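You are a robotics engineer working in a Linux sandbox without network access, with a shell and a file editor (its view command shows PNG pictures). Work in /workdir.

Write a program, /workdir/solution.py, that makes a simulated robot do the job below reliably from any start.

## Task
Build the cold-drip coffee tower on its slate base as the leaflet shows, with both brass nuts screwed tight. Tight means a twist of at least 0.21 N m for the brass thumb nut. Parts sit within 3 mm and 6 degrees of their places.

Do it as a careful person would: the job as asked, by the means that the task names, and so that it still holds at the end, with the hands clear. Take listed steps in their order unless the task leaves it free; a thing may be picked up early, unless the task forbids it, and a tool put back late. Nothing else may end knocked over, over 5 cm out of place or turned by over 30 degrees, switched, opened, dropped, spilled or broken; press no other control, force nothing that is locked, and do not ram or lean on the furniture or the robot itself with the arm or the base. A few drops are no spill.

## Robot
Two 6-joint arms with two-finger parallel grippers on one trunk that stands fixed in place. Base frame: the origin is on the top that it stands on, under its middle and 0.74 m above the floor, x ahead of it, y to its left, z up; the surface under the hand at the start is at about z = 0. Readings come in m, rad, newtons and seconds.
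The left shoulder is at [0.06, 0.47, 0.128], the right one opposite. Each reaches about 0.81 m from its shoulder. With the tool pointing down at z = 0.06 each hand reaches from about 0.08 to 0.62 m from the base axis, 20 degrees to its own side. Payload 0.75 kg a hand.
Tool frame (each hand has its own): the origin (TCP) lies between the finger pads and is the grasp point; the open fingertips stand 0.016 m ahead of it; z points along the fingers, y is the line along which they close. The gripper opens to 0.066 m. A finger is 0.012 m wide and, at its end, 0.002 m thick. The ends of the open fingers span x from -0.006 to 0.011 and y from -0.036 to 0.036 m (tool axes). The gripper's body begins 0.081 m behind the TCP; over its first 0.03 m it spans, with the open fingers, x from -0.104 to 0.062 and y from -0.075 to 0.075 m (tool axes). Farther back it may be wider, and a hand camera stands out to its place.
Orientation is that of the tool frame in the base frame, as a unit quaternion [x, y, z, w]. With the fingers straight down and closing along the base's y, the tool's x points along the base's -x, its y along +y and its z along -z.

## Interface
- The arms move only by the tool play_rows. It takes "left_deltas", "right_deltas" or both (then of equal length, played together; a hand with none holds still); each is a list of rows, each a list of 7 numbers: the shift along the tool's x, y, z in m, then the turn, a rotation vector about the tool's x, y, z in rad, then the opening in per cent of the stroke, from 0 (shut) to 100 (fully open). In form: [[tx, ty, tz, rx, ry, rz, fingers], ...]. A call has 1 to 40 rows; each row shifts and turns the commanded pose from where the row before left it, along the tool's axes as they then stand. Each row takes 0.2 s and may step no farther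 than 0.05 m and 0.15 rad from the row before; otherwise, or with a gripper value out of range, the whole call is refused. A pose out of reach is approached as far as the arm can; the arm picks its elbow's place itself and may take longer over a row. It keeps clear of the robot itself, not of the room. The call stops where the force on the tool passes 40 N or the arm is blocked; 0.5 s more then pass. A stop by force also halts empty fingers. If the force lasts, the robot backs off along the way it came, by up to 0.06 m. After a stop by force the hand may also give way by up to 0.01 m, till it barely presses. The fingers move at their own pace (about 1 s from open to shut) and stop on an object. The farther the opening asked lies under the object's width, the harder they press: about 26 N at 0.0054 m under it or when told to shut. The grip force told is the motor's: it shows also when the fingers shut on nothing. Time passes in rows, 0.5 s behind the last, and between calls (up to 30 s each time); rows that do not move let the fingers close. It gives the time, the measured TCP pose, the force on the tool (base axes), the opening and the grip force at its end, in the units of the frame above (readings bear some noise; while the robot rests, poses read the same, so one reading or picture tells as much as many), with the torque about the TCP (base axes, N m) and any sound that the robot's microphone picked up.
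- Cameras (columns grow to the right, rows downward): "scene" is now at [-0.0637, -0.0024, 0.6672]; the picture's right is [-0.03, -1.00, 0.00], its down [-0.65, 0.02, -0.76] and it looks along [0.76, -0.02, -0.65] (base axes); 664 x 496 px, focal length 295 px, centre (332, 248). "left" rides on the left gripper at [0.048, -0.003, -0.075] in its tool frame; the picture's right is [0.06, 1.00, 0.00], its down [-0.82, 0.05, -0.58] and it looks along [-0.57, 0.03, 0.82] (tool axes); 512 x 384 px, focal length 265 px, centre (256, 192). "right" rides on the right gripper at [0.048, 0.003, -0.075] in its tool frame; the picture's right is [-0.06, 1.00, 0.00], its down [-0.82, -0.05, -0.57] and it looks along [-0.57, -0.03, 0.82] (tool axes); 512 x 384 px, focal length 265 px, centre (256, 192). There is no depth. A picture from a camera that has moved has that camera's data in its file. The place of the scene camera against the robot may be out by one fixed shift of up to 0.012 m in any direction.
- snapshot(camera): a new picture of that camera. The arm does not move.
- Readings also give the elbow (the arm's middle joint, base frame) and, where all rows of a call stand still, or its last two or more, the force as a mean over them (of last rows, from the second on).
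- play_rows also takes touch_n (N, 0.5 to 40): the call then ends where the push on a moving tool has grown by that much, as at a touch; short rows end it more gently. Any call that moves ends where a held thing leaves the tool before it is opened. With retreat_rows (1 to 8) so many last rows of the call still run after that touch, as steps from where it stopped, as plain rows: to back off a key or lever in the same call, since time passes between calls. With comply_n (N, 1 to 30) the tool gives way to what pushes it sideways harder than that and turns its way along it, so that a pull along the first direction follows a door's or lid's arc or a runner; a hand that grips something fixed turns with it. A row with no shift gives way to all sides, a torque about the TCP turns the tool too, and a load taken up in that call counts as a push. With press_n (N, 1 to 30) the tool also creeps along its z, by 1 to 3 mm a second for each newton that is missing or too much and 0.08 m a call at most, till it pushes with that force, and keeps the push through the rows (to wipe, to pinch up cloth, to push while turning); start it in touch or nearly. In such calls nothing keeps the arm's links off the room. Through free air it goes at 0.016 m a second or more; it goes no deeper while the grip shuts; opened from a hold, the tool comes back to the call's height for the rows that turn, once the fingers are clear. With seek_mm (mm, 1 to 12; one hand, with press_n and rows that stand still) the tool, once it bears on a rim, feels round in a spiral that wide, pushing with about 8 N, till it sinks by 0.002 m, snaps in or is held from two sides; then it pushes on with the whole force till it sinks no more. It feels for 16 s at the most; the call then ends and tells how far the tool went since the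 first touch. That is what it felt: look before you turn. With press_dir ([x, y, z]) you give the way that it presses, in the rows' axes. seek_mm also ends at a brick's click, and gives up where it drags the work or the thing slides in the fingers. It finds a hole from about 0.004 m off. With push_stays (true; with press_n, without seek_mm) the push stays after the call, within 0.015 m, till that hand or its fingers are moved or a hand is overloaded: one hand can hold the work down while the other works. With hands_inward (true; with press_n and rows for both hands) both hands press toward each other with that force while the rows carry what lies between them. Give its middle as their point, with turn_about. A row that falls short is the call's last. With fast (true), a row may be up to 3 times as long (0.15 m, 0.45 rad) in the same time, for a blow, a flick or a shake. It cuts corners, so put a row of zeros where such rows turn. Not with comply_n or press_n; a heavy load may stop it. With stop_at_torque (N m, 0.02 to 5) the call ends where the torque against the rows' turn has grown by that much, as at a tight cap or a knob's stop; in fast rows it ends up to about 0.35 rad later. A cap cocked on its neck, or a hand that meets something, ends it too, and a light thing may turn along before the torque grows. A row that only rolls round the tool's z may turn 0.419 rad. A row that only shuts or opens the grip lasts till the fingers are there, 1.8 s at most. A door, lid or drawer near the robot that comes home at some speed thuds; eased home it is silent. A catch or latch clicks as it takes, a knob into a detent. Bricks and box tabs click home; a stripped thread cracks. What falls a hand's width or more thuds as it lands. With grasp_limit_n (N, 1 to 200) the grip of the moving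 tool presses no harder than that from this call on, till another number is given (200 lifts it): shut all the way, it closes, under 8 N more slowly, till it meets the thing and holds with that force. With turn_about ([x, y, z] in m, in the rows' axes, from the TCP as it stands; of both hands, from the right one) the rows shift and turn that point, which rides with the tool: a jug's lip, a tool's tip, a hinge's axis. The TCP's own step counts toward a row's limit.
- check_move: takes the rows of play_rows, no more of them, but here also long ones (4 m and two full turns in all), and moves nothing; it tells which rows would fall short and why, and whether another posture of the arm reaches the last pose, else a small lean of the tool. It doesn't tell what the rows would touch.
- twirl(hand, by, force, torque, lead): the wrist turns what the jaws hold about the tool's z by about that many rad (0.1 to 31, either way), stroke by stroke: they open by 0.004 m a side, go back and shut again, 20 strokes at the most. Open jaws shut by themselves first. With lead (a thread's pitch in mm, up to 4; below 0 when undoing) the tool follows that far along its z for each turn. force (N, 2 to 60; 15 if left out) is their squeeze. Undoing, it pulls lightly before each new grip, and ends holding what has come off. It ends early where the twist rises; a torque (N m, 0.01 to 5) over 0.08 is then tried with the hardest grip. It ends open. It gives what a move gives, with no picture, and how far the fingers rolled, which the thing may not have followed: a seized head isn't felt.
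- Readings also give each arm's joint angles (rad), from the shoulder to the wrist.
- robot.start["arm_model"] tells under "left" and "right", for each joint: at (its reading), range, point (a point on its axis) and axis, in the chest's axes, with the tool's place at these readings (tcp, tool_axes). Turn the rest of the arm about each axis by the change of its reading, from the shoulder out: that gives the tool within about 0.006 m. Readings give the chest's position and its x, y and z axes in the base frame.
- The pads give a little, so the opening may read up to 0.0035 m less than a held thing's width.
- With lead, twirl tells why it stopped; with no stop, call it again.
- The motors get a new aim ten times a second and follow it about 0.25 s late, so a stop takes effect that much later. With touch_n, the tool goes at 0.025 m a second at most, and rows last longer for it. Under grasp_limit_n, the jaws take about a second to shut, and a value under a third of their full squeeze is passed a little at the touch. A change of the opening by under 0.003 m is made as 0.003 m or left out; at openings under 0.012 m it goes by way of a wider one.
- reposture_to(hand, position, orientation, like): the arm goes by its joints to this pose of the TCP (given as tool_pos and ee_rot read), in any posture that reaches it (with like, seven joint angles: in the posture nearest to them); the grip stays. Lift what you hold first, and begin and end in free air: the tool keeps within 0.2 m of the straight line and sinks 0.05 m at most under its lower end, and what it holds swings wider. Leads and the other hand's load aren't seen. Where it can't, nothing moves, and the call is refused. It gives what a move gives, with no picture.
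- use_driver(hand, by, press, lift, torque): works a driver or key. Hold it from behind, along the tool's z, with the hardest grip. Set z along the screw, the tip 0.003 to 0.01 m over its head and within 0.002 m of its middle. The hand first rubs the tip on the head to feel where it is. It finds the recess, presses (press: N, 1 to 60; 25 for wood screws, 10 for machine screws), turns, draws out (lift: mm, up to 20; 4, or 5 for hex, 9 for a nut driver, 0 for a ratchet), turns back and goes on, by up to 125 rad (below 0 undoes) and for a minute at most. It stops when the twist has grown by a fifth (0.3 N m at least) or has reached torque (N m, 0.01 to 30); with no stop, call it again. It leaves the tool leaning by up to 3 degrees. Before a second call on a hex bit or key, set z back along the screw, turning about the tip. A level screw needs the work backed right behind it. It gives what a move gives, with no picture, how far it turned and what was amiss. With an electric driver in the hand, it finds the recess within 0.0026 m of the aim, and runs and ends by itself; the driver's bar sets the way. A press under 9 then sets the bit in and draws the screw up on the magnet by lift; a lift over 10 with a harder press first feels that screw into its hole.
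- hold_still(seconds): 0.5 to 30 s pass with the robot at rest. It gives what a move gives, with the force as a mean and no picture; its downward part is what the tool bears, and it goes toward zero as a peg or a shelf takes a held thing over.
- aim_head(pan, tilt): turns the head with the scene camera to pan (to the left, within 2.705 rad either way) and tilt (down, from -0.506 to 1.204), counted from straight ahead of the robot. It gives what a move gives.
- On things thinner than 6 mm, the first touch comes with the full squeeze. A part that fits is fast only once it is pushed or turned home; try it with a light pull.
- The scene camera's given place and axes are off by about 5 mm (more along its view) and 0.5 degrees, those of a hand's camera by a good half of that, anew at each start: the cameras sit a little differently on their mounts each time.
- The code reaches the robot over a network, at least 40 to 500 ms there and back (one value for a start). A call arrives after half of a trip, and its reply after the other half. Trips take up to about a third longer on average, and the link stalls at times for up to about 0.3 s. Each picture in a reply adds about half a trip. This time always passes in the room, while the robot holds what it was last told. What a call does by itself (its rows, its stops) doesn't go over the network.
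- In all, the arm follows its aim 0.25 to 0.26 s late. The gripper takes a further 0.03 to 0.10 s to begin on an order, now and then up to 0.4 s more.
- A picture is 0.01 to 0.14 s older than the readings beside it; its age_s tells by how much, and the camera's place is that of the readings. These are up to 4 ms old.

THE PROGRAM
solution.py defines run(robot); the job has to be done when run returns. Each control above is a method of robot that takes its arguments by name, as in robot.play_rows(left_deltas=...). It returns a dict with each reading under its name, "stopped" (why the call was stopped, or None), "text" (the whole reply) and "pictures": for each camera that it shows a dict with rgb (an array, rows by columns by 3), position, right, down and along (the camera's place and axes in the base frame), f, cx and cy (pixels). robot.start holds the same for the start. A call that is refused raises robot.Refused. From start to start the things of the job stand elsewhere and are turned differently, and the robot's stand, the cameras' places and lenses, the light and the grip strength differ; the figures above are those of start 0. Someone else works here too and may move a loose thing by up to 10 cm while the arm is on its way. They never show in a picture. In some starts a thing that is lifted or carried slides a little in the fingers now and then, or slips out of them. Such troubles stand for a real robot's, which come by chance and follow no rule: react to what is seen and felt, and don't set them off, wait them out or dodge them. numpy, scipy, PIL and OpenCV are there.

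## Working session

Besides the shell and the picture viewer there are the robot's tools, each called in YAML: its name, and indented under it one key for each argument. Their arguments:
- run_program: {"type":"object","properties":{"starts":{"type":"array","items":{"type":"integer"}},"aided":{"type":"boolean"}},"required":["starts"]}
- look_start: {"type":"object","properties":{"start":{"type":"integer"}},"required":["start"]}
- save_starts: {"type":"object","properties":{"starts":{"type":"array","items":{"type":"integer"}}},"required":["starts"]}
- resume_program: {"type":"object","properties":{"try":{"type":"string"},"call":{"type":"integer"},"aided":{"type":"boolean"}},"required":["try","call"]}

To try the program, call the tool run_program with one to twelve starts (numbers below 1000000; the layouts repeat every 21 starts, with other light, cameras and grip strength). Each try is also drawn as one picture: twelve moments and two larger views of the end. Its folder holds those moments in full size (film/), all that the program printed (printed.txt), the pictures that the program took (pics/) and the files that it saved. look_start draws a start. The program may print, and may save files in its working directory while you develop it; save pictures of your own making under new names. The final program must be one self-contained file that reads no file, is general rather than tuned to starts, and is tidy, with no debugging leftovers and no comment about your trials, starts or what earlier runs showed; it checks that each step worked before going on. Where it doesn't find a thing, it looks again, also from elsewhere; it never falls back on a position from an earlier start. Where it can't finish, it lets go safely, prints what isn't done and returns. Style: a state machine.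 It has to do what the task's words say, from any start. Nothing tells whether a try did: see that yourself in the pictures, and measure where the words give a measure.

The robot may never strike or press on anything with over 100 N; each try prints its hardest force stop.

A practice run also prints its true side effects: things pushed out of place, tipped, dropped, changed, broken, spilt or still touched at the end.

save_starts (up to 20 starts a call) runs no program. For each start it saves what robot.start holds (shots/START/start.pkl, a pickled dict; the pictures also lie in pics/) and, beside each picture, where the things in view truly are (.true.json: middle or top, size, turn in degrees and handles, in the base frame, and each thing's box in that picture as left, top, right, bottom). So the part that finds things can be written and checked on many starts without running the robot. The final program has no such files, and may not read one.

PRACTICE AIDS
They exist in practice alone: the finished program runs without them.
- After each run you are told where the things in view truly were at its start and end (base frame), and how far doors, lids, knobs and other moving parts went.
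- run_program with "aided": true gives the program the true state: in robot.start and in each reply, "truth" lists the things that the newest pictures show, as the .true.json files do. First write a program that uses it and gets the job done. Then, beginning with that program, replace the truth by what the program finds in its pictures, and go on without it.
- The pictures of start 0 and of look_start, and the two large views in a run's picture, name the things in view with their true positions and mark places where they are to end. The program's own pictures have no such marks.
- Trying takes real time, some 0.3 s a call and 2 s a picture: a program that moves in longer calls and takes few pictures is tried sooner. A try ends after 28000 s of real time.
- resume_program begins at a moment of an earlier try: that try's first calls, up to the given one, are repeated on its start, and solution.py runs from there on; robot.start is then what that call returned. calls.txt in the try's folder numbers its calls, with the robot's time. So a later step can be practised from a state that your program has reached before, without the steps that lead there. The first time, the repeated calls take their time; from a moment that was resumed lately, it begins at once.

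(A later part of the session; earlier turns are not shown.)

```bash
cd /workdir && cat src/27_kinds.py src/30_fitting.py src/35_scene.py
```

```text
# ---------------------------------------------------------------- kinds of parts and how to hold them

PAD, TIP = np.array([[3.0, 0.0, 8.0], [8.3, 0.0, 15.8]]) * MM


@dataclass(eq=False)
class Hold:
    local: np.ndarray  # the tool in the part's frame
    width: float
    cost: float = 0.0
    slack: float = 14 * MM

    @property
    def opening(self):
        return min(self.width + self.slack, FULL_OPEN)


def holds(spot, low, high, width, leans, cost=0.0, blind=0.0):
    """Holds across a band between two heights (mm), with the fingertips kept short of its far end.

    It costs blind more where the camera is on the low side and cannot look down on the part.
    """
    found = []
    for lean in np.array(leans) * DEG:
        tips = 2 + 8 * abs(np.cos(lean)) + 5.3 * abs(np.sin(lean))
        height = max((low + high) / 2, low + tips) if abs(lean) < 100 * DEG else min((low + high) / 2, high - tips)
        awkward = (max(0, min(abs(lean), np.pi - abs(lean)) - 35 * DEG) / (45 * DEG)) ** 2
        found += [Hold(frame(np.array([*spot, height]) * MM, tool_axes(0, lean, roll)) @ frame(-PAD), width * MM,
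                       cost + awkward + extra) for roll, extra in ((0, blind), (np.pi, 0))]
    return found


def round_holds(low, high, width, cost=0.0):
    leans = (0, 12, 24, 33, 42, 50, 57, 62, 75, 90, 105, 120, 135, 150, 170)
    return holds((0, 0), low, high, width, leans, cost, 1.2)


def also_snug(wide):
    """These holds, and the same with the jaws barely open, for tight corners."""
    return wide + [Hold(hold.local, hold.width, hold.cost + 0.8, 8 * MM) for hold in wide]


# The nut is turned from deeper between the pads, where the jaws can slip round it without losing it.
NUT_HOLDS = [Hold(shifted(hold.local, (6 * MM * hold.local[0, 2], 0, 0)), hold.width, slack=12 * MM)
             for hold in holds((0, 0), 3, 19, 27.8, (42, 50, 57, 64))]


@dataclass(eq=False)
class Kind:
    name: str
    solid: Solid
    colours: str
    holds: list = ()
    sink: float = 0.0  # how far it goes down into or over what takes it; none for what stays flat on the table
    folds: int = 24  # in how many turns about its z it looks the same; 24 stands for round

    @property
    def round(self):
        return self.folds == 24

    @property
    def rest(self):
        return rot_y(np.pi / 2) if self.name == "post" else np.eye(3)

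    @property
    def spine(self):
        """The axis that comes to lie midway between the jaws."""
        return np.eye(3)[0 if self.folds == 2 else 2]

    @property
    def turns(self):
        return [frame(axes=rot_z(k * 2 * np.pi / self.folds)) for k in range(self.folds)]

    def doubt(self, mm):
        """Standard deviations for the pose of such a thing whose place is known to about that many millimetres."""
        if not self.sink:
            return spread((mm, mm, 0), (0, 0, 0.6 * mm))
        return spread((mm, mm, mm / 2), mm * (1.2 if self.round else 0.5))


KINDS = {kind.name: kind for kind in (
    Kind("base", BASE, "slate", folds=2),
    Kind("frame board", FRAME_BOARD, "birch", folds=1),
    Kind("glassware board", GLASS_BOARD, "birch", folds=1),
    Kind("leaflet", LEAFLET, "china", folds=1),
    Kind("post", POST, "cherry", holds((0, 0), 70, 90, 19.6, (58, 66, 75, 85, 95, 110, 125), blind=4), 19 * MM, 4),
    Kind("wide shelf", WIDE_SHELF, "cherry", holds((-60, 0), -4, 10, 32, (25, 30, 35, 45, 55))
         + holds((43, 0), -0.5, 10, 32, (10, 20, 30), 0.5), 104 * MM, 2),
    Kind("narrow shelf", NARROW_SHELF, "cherry", holds((-58, 0), -4, 10, 32, (10, 25, 35, 45, 55), 0.3)
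         + holds((-35, 0), -0.5, 10, 32, (0, 12, 25, 35, 45)), 24 * MM, 2),
    Kind("carafe", CARAFE, "amber", round_holds(22, 41, 55.8) + round_holds(53, 63, 45.5, 1.5), 6 * MM),
    Kind("funnel", FUNNEL, "china", round_holds(15, 29.6, 52.2), 18 * MM),
    Kind("beaker", BEAKER, "glass", round_holds(33, 45.5, 57.6), 33 * MM),
    Kind("sieve", SIEVE, "steel black china", round_holds(30.7, 39.7, 49.6), 31 * MM),
    Kind("spreader", SPREADER, "black", round_holds(11.5, 24, 14.8) + round_holds(1, 16, 43.8, 3), 8 * MM),
    Kind("nut", NUT, "brass", also_snug(round_holds(3, 19, 27.8)), 7 * MM),
    Kind("dripper", DRIPPER, "brass", also_snug(round_holds(29, 43.9, 35.4)), 29 * MM),
    Kind("globe", GLOBE, "blue", round_holds(28, 46, 55.4), 12 * MM),
    Kind("stopper", STOPPER, "cherry", round_holds(11.7, 24.3, 14.8) + round_holds(1, 16, 43.8, 3), 7 * MM))}


class Step:
    """Where a part goes in the base's frame (mm), and the numbers of the earlier steps whose parts take it."""

    def __init__(self, name, x, z, *under):
        self.kind, self.local, self.under = KINDS[name], frame((x * MM, 0, z * MM)), under


# The leaflet's order. A nut is given as set on its thread, from where it is screwed down.
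STEPS = [Step("post", POST_X, 26.4), Step("post", -POST_X, 26.4), Step("carafe", 0, 21), Step("funnel", 0, 68.2, 2),
         Step("wide shelf", 0, 126.8, 0, 1), Step("beaker", 0, 105, 4), Step("sieve", 0, 120.8, 5),
         Step("spreader", 0, 153.6, 6), Step("narrow shelf", 0, 206.8, 0, 1), Step("nut", POST_X, 224, 0),
         Step("nut", -POST_X, 224, 1), Step("dripper", 0, 189, 8), Step("globe", 0, 222, 11), Step("stopper", 0, 283, 12)]
NUT_SET, NUT_TRAVEL, NUT_PITCH, TIGHT = 224 * MM, 7.4 * MM, 1.25 * MM, 0.21


# ---------------------------------------------------------------- edges in pictures

# Colours as log(red / green), log(blue / green) and log(green): their means and standard deviations.
PALETTE = {"table": ((0.25, -0.28, 4.82), (0.07, 0.08, 0.28)), "birch": ((0.13, -0.21, 5.05), (0.05, 0.07, 0.25)),
           "shade": ((0.2, -0.3, 4.1), (0.08, 0.12, 0.5)), "slate": ((0.03, -0.03, 4.6), (0.05, 0.06, 0.35)),
           "cherry": ((0.45, -0.24, 4.55), (0.09, 0.07, 0.35)), "amber": ((0.38, -0.57, 4.56), (0.08, 0.11, 0.22)),
           "china": ((0.03, -0.07, 5.32), (0.045, 0.055, 0.13)), "glass": ((-0.01, -0.08, 5.0), (0.05, 0.06, 0.18)),
           "steel": ((0.07, -0.09, 4.5), (0.06, 0.08, 0.5)), "black": ((0.06, -0.05, 4.1), (0.06, 0.07, 0.4)),
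           "brass": ((0.32, -0.7, 4.4), (0.12, 0.2, 0.55)), "blue": ((-0.2, 0.12, 4.7), (0.09, 0.08, 0.22))}


class View:
    """One picture, prepared for finding edges. Solids are given to it in the camera's frame."""
    TONES = np.array([[0.33, 0.34, 0.33], [1.3, -1.3, 0], [0.55, 0.55, -1.1]], np.float32)
    CLEAR_EDGE = 0.025

    def __init__(self, picture, camera):
        self.rgb, self.camera, self.screens = picture["rgb"], camera, []
        self.focal = picture["f"]
        self.centre = np.array([picture["cx"], picture["cy"]]) - 0.5
        self.size = np.array(self.rgb.shape[1::-1])
        smooth = cv2.GaussianBlur(self.rgb.astype(np.float32), (0, 0), 0.7)
        self.light = cv2.GaussianBlur(smooth.mean(2), (0, 0), 4) + 25
        self.slopes = [cv2.Sobel(smooth @ self.TONES.T, cv2.CV_32F, dx, 1 - dx, scale=1 / 8) for dx in (1, 0)]

    def project(self, points):
        return points[..., :2] / np.maximum(points[..., 2:], 1e-3) * self.focal + self.centre

    def ray(self, pixels):
        flat = (np.asarray(pixels, float) - self.centre) / self.focal
        return unit(np.concatenate([flat, np.ones_like(flat[..., :1])], axis=-1))

    def contains(self, points, border=3):
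        pixels = self.project(points)
        return (points[:, 2] > 0.015) & (pixels > border).all(1) & (pixels < self.size - 1 - border).all(1)

    @staticmethod
    def squareness(gx, gy, nx, ny, strictness=0.7):
        across = np.sqrt(np.square(gx * nx + gy * ny).sum(2))
        along = np.sqrt(np.square(gx * ny - gy * nx).sum(2))
        return np.maximum(across - strictness * along, 0)

    def edge_strength(self, pixels, normals):
        """How clearly an edge runs square to the normals at these pixels (samples by places)."""
        grid = pixels.astype(np.float32)
        gx, gy = (cv2.remap(slope, grid, None, cv2.INTER_LINEAR) for slope in self.slopes)
        nx, ny = (normals[:, k, None, None].astype(np.float32) for k in (0, 1))
        light = cv2.remap(self.light, grid, None, cv2.INTER_LINEAR, borderMode=cv2.BORDER_REPLICATE)
        return self.squareness(gx, gy, nx, ny) / light.mean(1, keepdims=True)

    @cached_property
    def tints(self):
        """For each pixel, how likely each colour of the palette is beside the likeliest."""
        red, green, blue = np.log(cv2.GaussianBlur(self.rgb.astype(np.float32), (0, 0), 0.7) + 10).transpose(2, 0, 1)
        shades = np.dstack([red - green, blue - green, green])
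        odds = np.dstack([(1 + np.square((shades - mean) / doubt).sum(2) / 8) ** -5.5 / np.prod(doubt)
                          for mean, doubt in np.float32(list(PALETTE.values()))])
        return np.float16(cv2.GaussianBlur(odds / np.maximum(odds.max(2, keepdims=True), 1), (0, 0), 1.5))

    def tint_at(self, points, colours):
        cols, rows = np.round(self.project(points)).astype(int).T
        return self.tints[rows, cols][:, [name in colours.split() for name in PALETTE]].max(1).astype(float)

    @cached_property
    def edge_maps(self):
        """For eight directions of the normal, how clear an edge lies near each pixel."""
        maps = []
        for angle in np.arange(8, dtype=np.float32) * np.float32(np.pi / 8):
            strength = np.square(self.squareness(*self.slopes, np.cos(angle), np.sin(angle), 1.8) / self.light)
            clear = strength / (cv2.dilate(strength, np.ones((3, 3))) + self.CLEAR_EDGE ** 2)
            maps.append((cv2.GaussianBlur(cv2.dilate(clear, np.ones((3, 3))), (0, 0), 0.9) * 255).astype(np.uint8))
        return np.pad(maps, ((0, 0), (SLIDE_LIMIT, SLIDE_LIMIT), (SLIDE_LIMIT, SLIDE_LIMIT)))

    def best_slide(self, pixels, normals, lengths, reach):
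        """The shift, up to reach pixels, that lays most of these edge samples on edges, and that share."""
        reach = int(min(reach, SLIDE_LIMIT))
        corners = np.round(np.clip(pixels, 0, self.size - 1)).astype(int) + SLIDE_LIMIT - reach
        side = 2 * reach + 1
        scores = np.zeros((side, side), np.float32)
        for (col, row), direction, length in zip(corners, eighths(normals), lengths.astype(np.float32)):
            scores += self.edge_maps[direction, row:row + side, col:col + side] * length
        span = np.square(np.arange(-reach, reach + 1) / reach)
        scores = (scores + 1) * (1 - 0.05 * np.add.outer(span, span))
        row, col = np.unravel_index(scores.argmax(), scores.shape)
        return np.array([col, row]) - reach, scores[row, col] / 255 / (lengths.sum() + 10)


SLIDE_LIMIT = 48


def eighths(normals):
    return np.round(np.arctan2(normals[:, 1], normals[:, 0]) / (np.pi / 8)).astype(int) % 8


def unhidden(points, screens):
    """Indices of the points (camera's frame) that none of the screens (solid, pose) stands before."""
    keep = np.arange(len(points))
    for solid, pose in screens:
        back = inverse(pose)
        keep = keep[~solid.hides(carry(back, points[keep]), back[:3, 3], solid.halo)]
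    return keep


class Trace:
    """The edges of a solid that show in a view."""

    def __init__(self, view, solid, pose, screens=()):
        self.view = view
        eye = inverse(pose)[:3, 3]
        edges, border = solid.outline(eye)
        points = carry(pose, edges[:, :3])
        keep = np.flatnonzero(view.contains(points))
        keep = keep[~solid.hides(edges[keep, :3], eye)]
        keep = keep[unhidden(points[keep], screens)]
        self.edges, self.border = edges[keep], border[keep]
        self.place(pose)

    def place(self, pose):
        self.points = carry(pose, self.edges[:, :3])
        self.pixels = self.view.project(self.points)
        reach = self.edges[:, 3:6] @ pose[:3, :3].T * self.edges[:, 12:]
        run = self.view.project(self.points + reach) - self.pixels
        self.lengths = np.minimum(np.linalg.norm(run, axis=1), 8) * np.where(self.border, 1, 0.6)
        self.normals = unit(run)[:, ::-1] * (1, -1)

    def peaks(self, reach):
        """Offsets and weights of the edges found along each sample's normal."""
        steps = np.arange(-reach - 1, reach + 2, dtype=float)
        if not len(self.edges):
            return np.zeros((0, len(steps) - 2)), np.zeros((0, len(steps) - 2))
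        places = self.pixels[:, None] + self.normals[:, None] * steps[:, None]
        strength = self.view.edge_strength(places, self.normals)
        before, here, after = strength[:, :-2], strength[:, 1:-1], strength[:, 2:]
        peak = (here > before) & (here >= after)
        offsets = steps[1:-1] + np.where(peak, 0.5 * (after - before) / (2 * here - before - after + 1e-9), 0)
        return offsets, peak * here ** 2 / (here ** 2 + View.CLEAR_EDGE ** 2)

    def met_at(self, shifts):
        """For each shift in the camera's frame, about how much of the traced length then lies on edges."""
        ways = eighths(self.normals)
        every = np.bincount(ways, minlength=8) // 14 + 1
        some = np.concatenate([np.flatnonzero(ways == way)[::every[way]] for way in range(8)])
        pixels = self.view.project(np.float32(self.points[some]) + np.float32(shifts[:, None]))
        cols, rows = (np.clip(pixels, -1, self.view.size) + SLIDE_LIMIT + 0.5).astype(int).transpose(2, 0, 1)
        return self.view.edge_maps[ways[some], rows, cols] @ (self.lengths * every[ways])[some] / 255

    def gearing(self):
        """Pixels along the normal for each unit of shift and turn in the camera's frame."""
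        depth = self.points[:, 2:]
        push = np.column_stack([self.normals, -(self.normals * self.points[:, :2] / depth).sum(1)])
        push *= self.view.focal / depth
        return np.hstack([push, np.cross(self.points, push)])

    @property
    def length(self):
        return float(self.lengths.sum())

    @cached_property
    def support(self):
        """The share of the traced length that has an edge on it."""
        offsets, weights = self.peaks(2)
        found = (weights * np.exp(-0.5 * (offsets / 1.1) ** 2)).max(1, initial=0)
        return float(found @ self.lengths / (self.length + 5))


# ---------------------------------------------------------------- the scene: a Kalman filter over a tree of frames

def spread(shift, tilt):
    """Standard deviations of six unknowns from millimetres and degrees (one value or three each)."""
    return np.r_[np.ones(3) * shift * MM, np.ones(3) * tilt * DEG]


def adjoint(axes, origin):
    """Takes a shift and a turn about origin, given in these axes, to a twist about the outer origin."""
    matrix = np.zeros((6, 6))
    matrix[:3, :3] = matrix[3:, 3:] = axes
    matrix[:3, 3:] = np.cross(origin, axes.T).T
    return matrix


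class Body:
    """A frame that hangs on a parent. With a slot, six unknowns shift and turn it in the parent's axes."""

    def __init__(self, parent=None, local=None, solid=None):
        self.parent, self.solid, self.slot = parent, solid, None
        self.local = np.eye(4) if local is None else local

    @property
    def outer(self):
        return np.eye(4) if self.parent is None else self.parent.pose

    @property
    def pose(self):
        return self.outer @ self.local

    @property
    def centre(self):
        return carry(self.pose, self.solid.centre)

    def lineage(self):
        return [self] + (self.parent.lineage() if self.parent else [])

    def twists(self):
        return adjoint(self.outer[:3, :3], self.pose[:3, 3])

    def correct(self, step):
        self.local = nudged(self.local, step)


class Linkage(Body):
    """An arm's joints. Its unknowns (local) are what the true angles have over the read ones."""

    def __init__(self, parent):
        super().__init__(parent, np.zeros(6))
        self.angles = np.zeros(6)

    def frames(self, angles):
        outer = self.outer
        return [outer @ link for link in link_frames(angles + self.local)]

    @property
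    def pose(self):
        return self.frames(self.angles)[-1]

    def twists(self):
        return joint_twists(self.frames(self.angles))

    def correct(self, step):
        self.local = self.local + step


class Scene:
    """All bodies with unknowns and their joint covariance; pictures pull them into place."""
    SHARP = 0.7

    def __init__(self):
        self.bodies = []
        self.covariance = np.zeros((0, 0))

    def add(self, body, doubt):
        body.slot = np.arange(6) + len(self.covariance)
        self.bodies.append(body)
        self.covariance = np.pad(self.covariance, (0, 6))
        self.loosen(body, doubt)
        return body

    def loosen(self, body, doubt):
        self.covariance[body.slot, body.slot] += np.square(doubt)

    def put(self, body, parent, pose, doubt):
        """Hangs a body on a parent at this pose and forgets what was known about it."""
        body.parent = parent
        body.local = inverse(body.outer) @ pose
        self.covariance[body.slot] = 0
        self.covariance[:, body.slot] = 0
        self.loosen(body, doubt)

    def memory(self):
        return [(body.parent, body.local) for body in self.bodies], self.covariance.copy()

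    def recall(self, memory):
        for body, (parent, local) in zip(self.bodies, memory[0]):
            body.parent, body.local = parent, local
        self.covariance = memory[1].copy()

    @staticmethod
    def traces(views, bodies, others=()):
        """For each view and body, the edges that show past the view's screens and all the other bodies."""
        poses = {body: body.pose for body in (*bodies, *others)}
        found = {}
        for view in views:
            back = inverse(view.camera.pose)
            placed = {body: back @ pose for body, pose in poses.items()}
            centres = np.array([carry(pose, body.solid.centre) for body, pose in placed.items()])
            ranges, radii = np.linalg.norm(centres, axis=1), np.array([body.solid.radius for body in placed])
            widths = np.where(radii < ranges, np.arcsin(np.minimum(radii / ranges, 1)), np.pi)
            for k, body in enumerate(bodies):
                apart = np.arccos(np.clip(unit(centres) @ unit(centres[k]), -1, 1))
                before = (apart < widths + widths[k]) & (ranges - radii < ranges[k] + radii[k])
                screens = [(other.solid, pose) for (other, pose), near in zip(placed.items(), before)
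                           if near and other is not body]
                found[view, body] = Trace(view, body.solid, placed[body], view.screens + screens)
        return found

    def gearing(self, traces):
        """The unknowns that move the traces, and the pixels that each moves each sample by."""
        chains = {(view, body): [(link, 1) for link in body.lineage()] + [(link, -1) for link in view.camera.lineage()]
                  for view, body in traces}
        used = {link for chain in chains.values() for link, _ in chain}
        twists = {link: link.twists() for link in self.bodies if link in used}
        backs = {view: inverse(view.camera.pose) for view in {view for view, _ in traces}}
        rows = []
        for (view, body), trace in traces.items():
            motion = np.zeros((6, len(self.covariance)))
            for link, sign in chains[view, body]:
                if link in twists:
                    motion[:, link.slot] += sign * twists[link]
            rows.append(trace.gearing() @ (adjoint(backs[view][:3, :3], backs[view][:3, 3]) @ motion))
        active = np.concatenate([link.slot for link in twists])
        return active, np.vstack(rows)[:, active]

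    def correct(self, step):
        for body in self.bodies:
            if step[body.slot].any():
                body.correct(step[body.slot])

    def guess(self, number):
        """A correction as large as the present doubts allow: none for number 0, then in opposite pairs."""
        if not number:
            return np.zeros(len(self.covariance))
        variances, axes = np.linalg.eigh(self.covariance)
        draw = np.random.default_rng((number + 1) // 2).standard_normal(len(variances))
        return (-1) ** number * axes @ (np.sqrt(variances.clip(0)) * draw) * self.covariance.any(0)

    def fit(self, views, bodies, others=(), slide=0, rolls=(0,), reaches=(7, 4, 2), guess=0):
        """Lays the bodies' edges on the pictures', starting from a guess, and returns the traces.

        With slide, each picture is first searched that many pixels round, at these rolls.
        """
        total = self.guess(guess)
        self.correct(total)
        for reach in (0,) * bool(slide) + tuple(reaches):
            traces = self.traces(views, bodies, others)
            active, gearing = self.gearing(traces)
            prior = self.covariance[np.ix_(active, active)]
            lengths = np.concatenate([trace.lengths for trace in traces.values()])
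            if reach:
                offsets, weights = map(np.vstack, zip(*(trace.peaks(reach + 2) for trace in traces.values())))
                doubt = np.sqrt(((gearing @ prior) * gearing).sum(1).clip(0) + self.SHARP ** 2)
                blurs = [np.minimum(doubt, blur) for blur in np.geomspace(reach / 2, max(reach / 5, self.SHARP), 5)]
            else:
                offsets, weights, blurs = self.slid(views, traces, slide, rolls)[:, None], 1.0, [lengths * 0 + 3]
            change = np.zeros(len(active))
            for blur in blurs:
                miss = (offsets - (gearing @ change)[:, None]) / blur[:, None] * bool(reach)
                belief = weights * np.exp(-0.5 * miss ** 2)
                sure = belief.sum(1)
                targets = (belief * offsets).sum(1) / (sure + 1e-9) + gearing @ total[active]
                weighted = gearing.T * (sure / (sure + 0.2) * lengths / 10 / blur ** 2)
                information = weighted @ gearing
                system = np.eye(len(active)) + information @ prior
                pull = np.linalg.solve(system, weighted @ targets)
                change = prior @ pull - total[active]
            step = self.covariance[:, active] @ pull - total
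            self.correct(step)
            total += step
        gained = self.covariance[:, active] @ np.linalg.solve(system, information) @ self.covariance[active]
        self.covariance -= (gained + gained.T) / 2
        for (view, body), trace in traces.items():
            trace.place(inverse(view.camera.pose) @ body.pose)
        return traces

    @staticmethod
    def slid(views, traces, reach, rolls):
        """Each sample's move along its normal under the best roll and shift of its whole picture."""
        moves = []
        for view in views:
            own = [trace for (seen_in, _), trace in traces.items() if seen_in is view]
            pixels, normals = np.vstack([t.pixels for t in own]), np.vstack([t.normals for t in own])
            lengths = np.concatenate([t.lengths for t in own])
            middle = lengths @ pixels / (lengths.sum() + 1e-9)
            options = []
            for roll in rolls:
                spin = rot_z(roll * DEG)[:2, :2]
                rolled = (pixels - middle) @ spin + middle
                shift, score = view.best_slide(rolled, normals @ spin, lengths, reach)
                options.append((score, ((rolled + shift - pixels) * normals).sum(1)))
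            moves.append(max(options, key=lambda option: option[0])[1])
        return np.concatenate(moves)
```

```bash
cd /workdir && cat src/40_arm.py src/45_planning.py
```

```text
# ---------------------------------------------------------------- one arm

class Setback(Exception):
    """A step did not go as planned."""


def camera_pose(picture):
    left, _, right = np.linalg.svd(np.column_stack([picture["right"], picture["down"], picture["along"]]))
    return frame(picture["position"], left @ right)


class Arm:
    """Moves one hand in true coordinates. The scene learns how these differ from the readings.

    Friction leaves each joint short of its aim, so the aim leads by that much in the way the joint moves.
    Every row also trembles a little, which eases the friction: many short rows land best.
    """
    DRAG = np.array([2.5, 14.0, 8.0, 3.5, 3.5, 3.5]) / 1000
    TREMBLE = spread(0.5, 0.12)
    EASE = np.array([4.0, 0.6, 4.0, 8.0, 8.0, 8.0]) / 1000
    STIFFNESS = np.array([50, 265, 200, 60, 100, 8])

    def __init__(self, robot, side, scene):
        self.robot, self.side, self.scene = robot, side, scene
        self.shoulder = scene.add(Body(None, frame(SHOULDERS[side])), spread(5, (0.4, 0.4, 0)))
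        self.joints = scene.add(Linkage(self.shoulder), np.array([1.0, 0.6, 0.6, 3.5, 2.5, 3.5]) * DEG)
        self.tool = scene.add(Body(self.joints, solid=GRIPPER), spread(0, 0))
        self.fingers = {side: Body(self.tool, solid=solid) for side, solid in FINGERS.items()}
        self.read(robot.start)
        mount = inverse(self.pose) @ camera_pose(robot.start["pictures"][side])
        self.camera = scene.add(Body(self.tool, mount), spread(2.5, 0.25))
        self.grasp = scene.add(Body(self.tool, frame(PAD)), spread(0, 0))
        self.load = None
        self.aim = self.goal = self.angles
        self.aim_doubt = 2.0
        self.opening = FULL_OPEN

    def read(self, reply):
        self.reply = reply
        angles = np.delete(reply[self.side + "_joint angles"], 2) * JOINT_SIGNS[self.side]
        frames = link_frames(angles)
        point = frames[-1][:3, 3]
        gearing = jacobian(frames, point)[:3]
        miss = reply[self.side + "_tool_pos"] - SHOULDERS[self.side] - point
        self.joints.angles = angles + gearing.T @ np.linalg.solve(gearing @ gearing.T + 0.01 * np.eye(3), miss)
        self.width = reply[self.side + "_gripper_width"]
        self.press, self.twist = reply[self.side + "_force"][2], reply[self.side + "_wrist_torque"][2]
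        for side, body in self.fingers.items():
            body.local = frame((0, side * self.width / 2, 0))

    @property
    def angles(self):
        return self.joints.angles

    @property
    def pose(self):
        return self.tool.pose

    def limbs(self):
        return [self.tool, *self.fingers.values(), Body(None, self.joints.frames(self.angles)[2], FOREARM_HULL)]

    def solve(self, pose, spare=-0.03):
        """The joint readings that go with a true tool pose, or None without that much room to the limits."""
        angles = joint_angles(inverse(self.shoulder.local) @ pose @ inverse(self.tool.local))
        if angles is None:
            return None
        angles = angles - self.joints.local
        return angles if (angles > JOINT_LOW + spare).all() and (angles < JOINT_HIGH - spare).all() else None

    def straight(self, start, end, step):
        """Joint readings along a straight line, without its start; None where it leaves the arm's reach."""
        change = step_between(start, end)
        count = max(1, int(np.ceil(max(norm(change[:3]), 0.2 * norm(change[3:])) / step)))
        path = [self.solve(nudged(start, change * (k + 1) / count)) for k in range(count)]
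        return None if any(angles is None for angles in path) else path

    def play(self, rows, **options):
        """Plays rows and tells whether they all ran."""
        for first in range(0, len(rows), 40):
            self.read(self.robot.play_rows(**{self.side + "_deltas": rows[first:first + 40]}, **options))
            if self.reply["stopped"] or "out of reach" in self.reply["text"]:
                return False
        return True

    def rows_between(self, start, end):
        before, after = link_frames(start)[-1], link_frames(end)[-1]
        change = inverse(before) @ after
        shift, spin = change[:3, 3], turn_vector(change[:3, :3])
        if norm(shift) > 0.048 or norm(spin) > 0.145:
            middle = (start + end) / 2
            return self.rows_between(start, middle) + self.rows_between(middle, end)
        return [[*map(float, shift), *map(float, spin), float(100 * self.opening / FULL_OPEN)]]

    def command(self, aims, **options):
        """Takes the aim through these joint angles and lets the arm come to rest. False tells of a stop on torque."""
        aims = [self.aim, *aims, aims[-1]]
        done = self.play([row for pair in zip(aims, aims[1:]) for row in self.rows_between(*pair)], **options)
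        self.aim = aims[-1] if done else self.angles
        if self.load and self.width < EMPTY:
            raise Setback(f"the {self.load.kind.name} has slipped out of the hand")
        if not done and "torque" not in str(self.reply["stopped"]):
            raise Setback(f"the {self.side} arm fell short: {self.reply['stopped'] or 'out of reach'}")
        return done

    def lead(self, angles, change):
        frames = link_frames(angles)
        tremble = np.linalg.norm(np.linalg.pinv(jacobian(frames, frames[-1][:3, 3])) * self.TREMBLE, axis=1)
        return np.sign(change) * np.maximum(0, self.DRAG - 0.42 * tremble * np.log1p(tremble / (np.abs(change) + 1e-9)))

    def follow(self, path, free=True, **options):
        """Goes through joint readings, a row each, and slows down at the end."""
        path = [self.angles, *path]
        while stride(path[-2], path[-1]) > 3 * MM:
            path.insert(-1, (path[-2] + path[-1]) / 2)
        self.goal = path[-1]
        self.aim_doubt = min(2.0, self.aim_doubt + 0.1 + stride(self.angles, self.goal) / (70 * MM))
        done = self.command([end + self.lead(end, end - start) for start, end in zip(path, path[1:])], **options)
        if done and free:
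            self.learn()
        return done

    def learn(self):
        """Puts a share of the last move's miss down to the aim lying elsewhere than thought."""
        self.aim_doubt /= 1 + self.aim_doubt
        self.aim = self.aim + self.aim_doubt * (self.angles - self.goal)

    def line(self, pose, step):
        path = self.straight(self.pose, pose, step)
        if path is None:
            raise Setback("a straight move leaves the arm's reach")
        return path

    def glide(self, pose, step=8 * MM):
        self.follow(self.line(pose, step))

    def trace(self, poses, **options):
        """Takes the tool through these poses while it works on something."""
        path = [self.solve(pose) for pose in poses]
        if any(angles is None for angles in path):
            raise Setback("a path leaves the arm's reach")
        return self.follow(path, free=False, **options)

    def shove(self, shift, press):
        """Moves on by a shift with the push that the arm has built up, and bears down more nearly with that force."""
        lift = jacobian(self.joints.frames(self.angles), self.pose[:3, 3])[2] * (self.press - press) / self.STIFFNESS
        lead = self.aim - self.angles + 0.5 * lift
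        self.command([angles + lead for angles in self.line(shifted(self.pose, shift), 3 * MM)])

    def relax(self):
        """Takes any push off the arm."""
        if (np.abs(self.aim - self.angles) > np.maximum(self.DRAG, 0.008))[:3].any():
            self.command(list(np.linspace(self.aim, self.angles, 2 + int(stride(self.aim, self.angles) / (20 * MM)))[1:]))

    def miss(self, pose, tip):
        """The step that would bring a point in the tool's frame to where it lies with the tool at that pose."""
        return step_between(self.pose @ frame(tip), pose @ frame(tip))

    def nudge(self, pose, tip, free=True):
        """One small move toward a pose. It spares the shoulder, which has most friction."""
        gearing = jacobian(self.joints.frames(self.angles), carry(self.pose, tip))
        eased = gearing.T * np.square(self.EASE)[:, None]
        change = eased @ np.linalg.solve(gearing @ eased + np.diag(spread(0.1, 0.15) ** 2), self.miss(pose, tip))
        self.follow(np.linspace(self.angles, self.angles + change, 9)[1:], free)

    def settle(self, pose, tip=(0, 0, 0), within=0.7 * MM):
        for _ in range(5):
            miss = self.miss(pose, tip)
            if norm(miss[:2]) < within and abs(miss[2]) < within + 0.6 * MM and norm(miss[3:]) < 1.2 * DEG:
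                break
            self.nudge(pose, tip)

    def grip(self, opening):
        self.relax()
        self.opening = min(opening, FULL_OPEN)
        self.command([self.aim] * 2)

    def unsettle(self, mm):
        """Doubts the calibration by about that many millimetres more."""
        self.scene.loosen(self.shoulder, spread(mm, 0.1 * mm))
        self.scene.loosen(self.joints, np.full(6, 0.13 * mm * DEG))

    def view(self):
        """A new picture. The hand's small stray from its calibration is unknown again."""
        reply = self.robot.snapshot(camera=self.side)
        self.scene.put(self.tool, self.joints, self.joints.pose, spread(0.35, 0.08))
        self.unsettle(0.1)
        return View(reply["pictures"][self.side], self.camera)


# ---------------------------------------------------------------- planning

LOOK_BACK = 70 * MM
HOVER = 7 * MM
LIFT = 50 * MM


def backed(pose, distance=LOOK_BACK):
    return pose @ frame((0, 0, -distance))


def strain(angles):
    """Grows as the wrist or the elbow comes straight and as joints near their limits."""
    spare = np.minimum(angles - JOINT_LOW, JOINT_HIGH - angles)
    return float(np.exp(-spare / (0.1, 0.05, 0.17, 0.3, 0.2, 0.1)) @ (1, 1, 6, 1, 1, 1) + 0.1 * angles[3] ** 2)


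class Room:
    """How much room an arm, with its jaws that far open and perhaps a load, has among some things."""
    FAR = 30 * MM
    FOREARM_RADII = np.array([44, 44, 42, 30, 28, 28, 30, 42, 44, 44, 44, 44]) * MM

    def __init__(self, arm, things, opening, load=None):
        self.arm = arm
        self.things = [(thing.solid, inverse(thing.pose)) for thing in things]
        self.centres = np.array([thing.centre for thing in things])
        self.radii = np.array([thing.solid.radius for thing in things])
        groups = [(GRIPPER.skin(13 * MM), 7 * MM)]
        for side, solid in FINGERS.items():
            tips, roots = solid.skin(3 * MM), solid.skin(8 * MM)
            groups += [(points + (0, side * opening / 2, 0), margin) for points, margin in
                       ((tips[tips[:, 2] > -10 * MM], 0), (roots[roots[:, 2] < -10 * MM], 2 * MM))]
        if load:
            groups.append((carry(load[1], load[0].skin(7 * MM)), 0))
        self.points = np.vstack([points for points, _ in groups])
        self.margins = np.concatenate([np.full(len(points), margin) for points, margin in groups] + [self.FOREARM_RADII])

    def gaps(self, angles):
        """The gap to the table and to each thing."""
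        frames = self.arm.joints.frames(angles)
        points = np.vstack([carry(frames[5], self.points), np.linspace(frames[2][:3, 3], frames[3][:3, 3], 12)])
        near = cdist(self.centres, points) - self.margins < self.radii[:, None] + self.FAR
        return np.array([(points[:, 2] - self.margins).min()]
                        + [(solid.distance(carry(back, points[close])) - self.margins[close]).min()
                           for (solid, back), close in zip(self.things, near) if close.any()])

    def crowding(self, angles):
        gaps = self.gaps(angles)
        return 3 * np.exp(-gaps / (3 * MM)).sum() + 0.3 * np.exp(-gaps / (10 * MM)).sum() if gaps.min() > -2 * MM else np.inf

    def route(self, goal):
        """Joint readings from here to the goal: up by the shoulder as little as will do, over and down."""
        start = self.arm.angles
        ends = [(angles, min(self.gaps(angles).min(), self.FAR)) for angles in (start, goal)]
        raises = (0, 0.1, 0.2, 0.35, 0.5, 0.75)

        @cache
        def leg(a, b, roomy):
            path = np.linspace(a, b, int(stride(np.array(a), b) / (12 * MM)) + 2)[1:]
            for angles in path[np.argsort(np.arange(len(path)) % 5)]:
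                needed = min(roomy, *(min(gap, 0.6 * gap) - 1 * MM + 0.1 * stride(angles, end) for end, gap in ends))
                if self.gaps(angles).min() < needed:
                    return None
            return [*path[:-1][1::2], path[-1]]

        def raised(angles, by):
            return tuple(np.maximum(angles - (0, by, 0, 0, 0, 0), np.minimum(angles, JOINT_LOW)))

        for roomy in (25 * MM, 12 * MM, 3 * MM):
            for first, last in sorted(product(raises, raises), key=sum):
                stops = [tuple(start), raised(start, first), raised(goal, last), tuple(goal)]
                legs = [(a, b, roomy) for a, b in zip(stops, stops[1:]) if a != b]
                if all(leg(*ends_of_leg) for ends_of_leg in legs[::2] + legs[1::2]):
                    return [angles for ends_of_leg in legs for angles in leg(*ends_of_leg)] or [goal]
        raise Setback("no free way for the arm")


class Visit:
    """A tool pose with the stages (pose, room) on the way to it and from it."""

    def __init__(self, arm, hold, pose, stages):
        self.arm, self.hold, self.pose, self.stages = arm, hold, pose, stages
        self.path = list(takewhile(lambda angles: angles is not None, (arm.solve(pose, 0) for pose, _ in stages)))
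        smooth = len(self.path) == len(stages) and np.ptp(self.path, axis=0).max() < 1.5
        self.strain = max(map(strain, self.path)) if smooth else np.inf

    @cached_property
    def cost(self):
        return self.strain + max(room().crowding(angles) for angles, (_, room) in zip(self.path, self.stages))

    def swinging(self, angles):
        """Grows with the wrist's roll on the way from these joint angles, which tips the load over."""
        change = angles - self.path[0]
        return 0.12 * (change[3] * np.cos(self.path[0][4]) + change[5]) ** 2


def cheapest(visits, limit=np.inf, extra=lambda visit: 0.0):
    best = None
    for visit in sorted(visits, key=lambda visit: visit.strain):
        if visit.strain < limit and visit.strain + extra(visit) < limit and visit.cost + extra(visit) < limit:
            best, limit = visit, visit.cost + extra(visit)
    return best


def viewpoints(arm, point, distance, room):
    """Visits that have a point at that distance before the hand's camera, clear of the fingers."""
    aim = frame(-arm.camera.local[:3, 3] - distance * np.array([-0.32, 0, 0.95]))
    for bearing, lean, roll in product(range(0, 360, 20), range(-15, 110, 15), (0, 90, 155, -155, -90)):
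        pose = frame(point, tool_axes(bearing * DEG, lean * DEG, roll * DEG)) @ aim
        if pose[2, 3] > 0.12:
            yield Visit(arm, None, pose, [(pose, lambda: room)])


class Place(Thing):
    """Where a part is to go, how far it sinks in there and what more will then stand round it."""

    def __init__(self, kind, pose, sink, around=()):
        super().__init__(kind, pose)
        self.sink, self.around, self.puttings = sink, list(around), {}


class Seat(Place):
    """A step's place on the tower. It follows the base, and the parts that take it where these have strayed."""

    def __init__(self, base, step, built):
        super().__init__(step.kind, step.local, step.kind.sink)
        self.parent, self.takers = base, [(built[k], inverse(STEPS[k].local) @ step.local) for k in step.under]

    @property
    def pose(self):
        ideal = self.outer @ self.local
        stray = sum((part.pose @ local - ideal)[:3, 3] / len(self.takers) for part, local in self.takers) * np.array([1, 1, 0])
        return shifted(ideal, unit(stray) * max(0.0, norm(stray) - 0.4 * MM))

    def has(self, part, depths=(0.0, 0.0)):
        """Whether the part sits here, or between two depths under here."""
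        miss = part.centre - self.centre
        miss[2] += np.clip(-miss[2], *depths)
        askew = 0 if self.kind.round else wrap(heading(part.pose[:, 0]) - heading(self.pose[:, 0]), 2 * np.pi / self.kind.folds)
        return norm(miss) < 3 * MM and max(angle_between(part.pose[:3, 2], UP), abs(askew)) < 6 * DEG


@dataclass
class Way:
    cost: float = 16.0
    part: Thing = None
    taking: Visit = None
    place: Place = None
    puts: int = 0


def clearings(things):
    """Level spots on the table or on a board, the roomiest and handiest first."""
    cell = 10 * MM
    xs, ys = np.arange(0.16, 0.68, cell), np.arange(-0.5, 0.5, cell)
    tops = np.pad(np.zeros((len(xs) - 2, len(ys) - 2)), 1, constant_values=1)
    for thing in things:
        points = carry(thing.pose, thing.solid.skin(8 * MM))
        cells = np.clip(np.round((points[:, :2] - (xs[0], ys[0])) / cell), 0, np.array(tops.shape) - 1).astype(int)
        np.maximum.at(tops, tuple(cells.T), points[:, 2])
    level = (cv2.morphologyEx(tops, cv2.MORPH_GRADIENT, np.ones((2, 2))) < 3 * MM) & (tops < 12 * MM)
    room = cv2.distanceTransform(level.astype(np.uint8), cv2.DIST_L2, 5) * cell
    reach = cdist(lattice(xs, ys), np.array(list(SHOULDERS.values()))[:, :2]).min(1).reshape(tops.shape)
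    worth = (room > 30 * MM) * (1 + np.minimum(room, 70 * MM) - 0.1 * np.abs(reach - 0.42))
    while worth.any():
        x, y = np.unravel_index(worth.argmax(), worth.shape)
        yield np.array([xs[x], ys[y], tops[x, y]])
        cv2.circle(worth, (int(y), int(x)), 9, 0, -1)


class Planner:
    """Finds ways to take a part and to put it somewhere. It shuns tool poses like those that have failed."""

    def __init__(self, arms, part, things, shunned=()):
        self.arms, self.part, self.kind, self.shunned = arms, part, part.kind, shunned
        self.others = [thing for thing in things if thing is not part]
        self.known_takings = {}

    def rooms(self, arm, hold, around, *more):
        """Makers of the room with open jaws, among more things, and of the room with the part in the hand."""
        return (cache(lambda: Room(arm, [*around, *more], hold.opening)),
                cache(lambda: Room(arm, around, hold.width, (self.kind.solid, inverse(hold.local)))))

    def visit(self, arm, hold, pose, stages):
        visit = Visit(arm, hold, pose, stages)
        visit.strain += 2.5 * sum(norm(step_between(pose, failed) / spread(25, 22)) < 1 for failed in self.shunned)
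        return visit

    def takings(self, arm, hold, part):
        if (arm, hold, part) not in self.known_takings:
            empty, laden = self.rooms(arm, hold, self.others, part)
            poses = [part.pose @ turned_by @ hold.local for turned_by in self.kind.turns]
            visits = [self.visit(arm, hold, pose, [(pose, empty), (backed(pose, 20 * MM), empty), (backed(pose), empty),
                                                   (shifted(pose, UP * LIFT), laden)])
                      for pose in poses if pose[2, 2] < 0.1 and abs(pose[2, 1]) < 0.45]
            self.known_takings[arm, hold, part] = [visit for visit in visits if visit.strain < Way.cost]
        return self.known_takings[arm, hold, part]

    def puttings(self, arm, hold, place):
        if (arm, hold) not in place.puttings:
            empty, laden = self.rooms(arm, hold, self.others + place.around)
            poses = [place.pose @ turned_by @ hold.local for turned_by in self.kind.turns]
            hovers = [shifted(pose, UP * (place.sink + HOVER)) for pose in poses]
            visits = [self.visit(arm, hold, pose, [(hover, laden), (pose, empty), (backed(hover), laden),
                                                   (backed(pose), empty), (shifted(pose, UP * place.sink / 2), empty)])
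                      for pose, hover in zip(poses, hovers) if pose[2, 2] < 0.3 and abs(pose[2, 1]) < 0.3]
            place.puttings[arm, hold] = [visit for visit in visits if visit.strain < Way.cost]
        return place.puttings[arm, hold]

    def transfer(self, part, place, limit=Way.cost):
        """The best way to bring the part, as it lies there, to a place; one without a taking if none is under the limit."""
        way = Way(limit)
        for hold, arm in product(sorted(self.kind.holds, key=lambda hold: hold.cost), self.arms):
            takings = self.takings(arm, hold, part) if hold.cost < way.cost else []
            easiest = cheapest(takings, way.cost - hold.cost)
            for side in (1, -1) if easiest else ():
                putting = cheapest([visit for visit in self.puttings(arm, hold, place) if side * visit.path[0][5] > 0],
                                   way.cost - hold.cost - easiest.cost)
                taking = putting and cheapest(takings, way.cost - hold.cost - putting.cost,
                                              lambda visit: putting.swinging(visit.path[0]))
                if taking:
                    way = Way(hold.cost + taking.cost + putting.cost + putting.swinging(taking.path[0]), part, taking, place)
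        return way

    def rests(self, away=0.0):
        """Places at least that far off where the part could be set down, with what speaks against each."""
        kind = self.kind
        attitudes = [(0.0, rot_z(k * 45 * DEG) @ kind.rest) for k in range(1 if kind.round else 2 * kind.folds)]
        if kind.name in ("dripper", "globe"):
            attitudes = []
        if kind.name in ("carafe", "beaker", "sieve", "nut", "dripper", "globe"):
            attitudes += [(2.0 * bool(attitudes), rot_z(k * 45 * DEG) @ rot_y(90 * DEG)) for k in range(8)]
        for spot in islice((spot for spot in clearings(self.others) if norm(spot - self.part.centre) > away), 14):
            for cost, axes in attitudes:
                rest = Place(kind, shifted(kind.solid.standing(spot, axes), UP * spot[2]), 8 * MM)
                if clearance(Thing(kind, shifted(rest.pose, UP * 5 * MM)), self.others) > 3 * MM:
                    yield cost, rest

    def relay(self, place, away=0.0):
        """The best way to set the part down so that it can be brought to its place from there, with the cost of both."""
        way = Way(2 * Way.cost)
        for cost, rest in self.rests(away):
            first = self.transfer(self.part, rest, min(Way.cost, way.cost - cost - 1.5))
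            if first.taking:
                first.cost += cost + self.transfer(rest, place, min(Way.cost, way.cost - cost - first.cost)).cost
                way = first if first.cost < way.cost - 1e-6 else way
        return way


def clearance(thing, others):
    points = carry(thing.pose, thing.solid.skin(8 * MM))
    return min(other.solid.distance(carry(inverse(other.pose), points)).min() for other in others)


def steady_run(room, poses):
    """For each of a row of tool poses, whether the arm can work well there and go on smoothly to the next."""
    path = [room.arm.solve(pose, 0.05) for pose in poses]
    return [a is not None and b is not None and np.abs(a - b).max() < 0.35 and a[2] > 0.87 and strain(a) < 2
            and room.crowding(a) < 3 for a, b in zip(path, path[1:] + path[-1:])]


def leading(flags):
    return len(list(takewhile(bool, flags)))


def best_stroke(arms, nut, things):
    """The angle and the first visit of the widest sweep in which an arm can turn a nut that sits there."""
    found, step = [(0.0, None)], 6 * DEG
    for arm, hold in product(arms, NUT_HOLDS):
        room = Room(arm, things, hold.opening)
        poses = [frame(nut, rot_z(-k * step)) @ hold.local for k in range(-30, 30)]
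        fine = steady_run(room, poses)
        for first in np.flatnonzero(fine):
            visit = Visit(arm, hold, poses[first], [(backed(poses[first], back * MM), lambda room=room: room)
                                                    for back in (0, 25, 70)])
            found.append((min(leading(fine[first + 1:]) * step, 140 * DEG), visit))
    return next(pair for pair in best(found, len(found)) if not pair[1] or pair[1].cost < 6)
```

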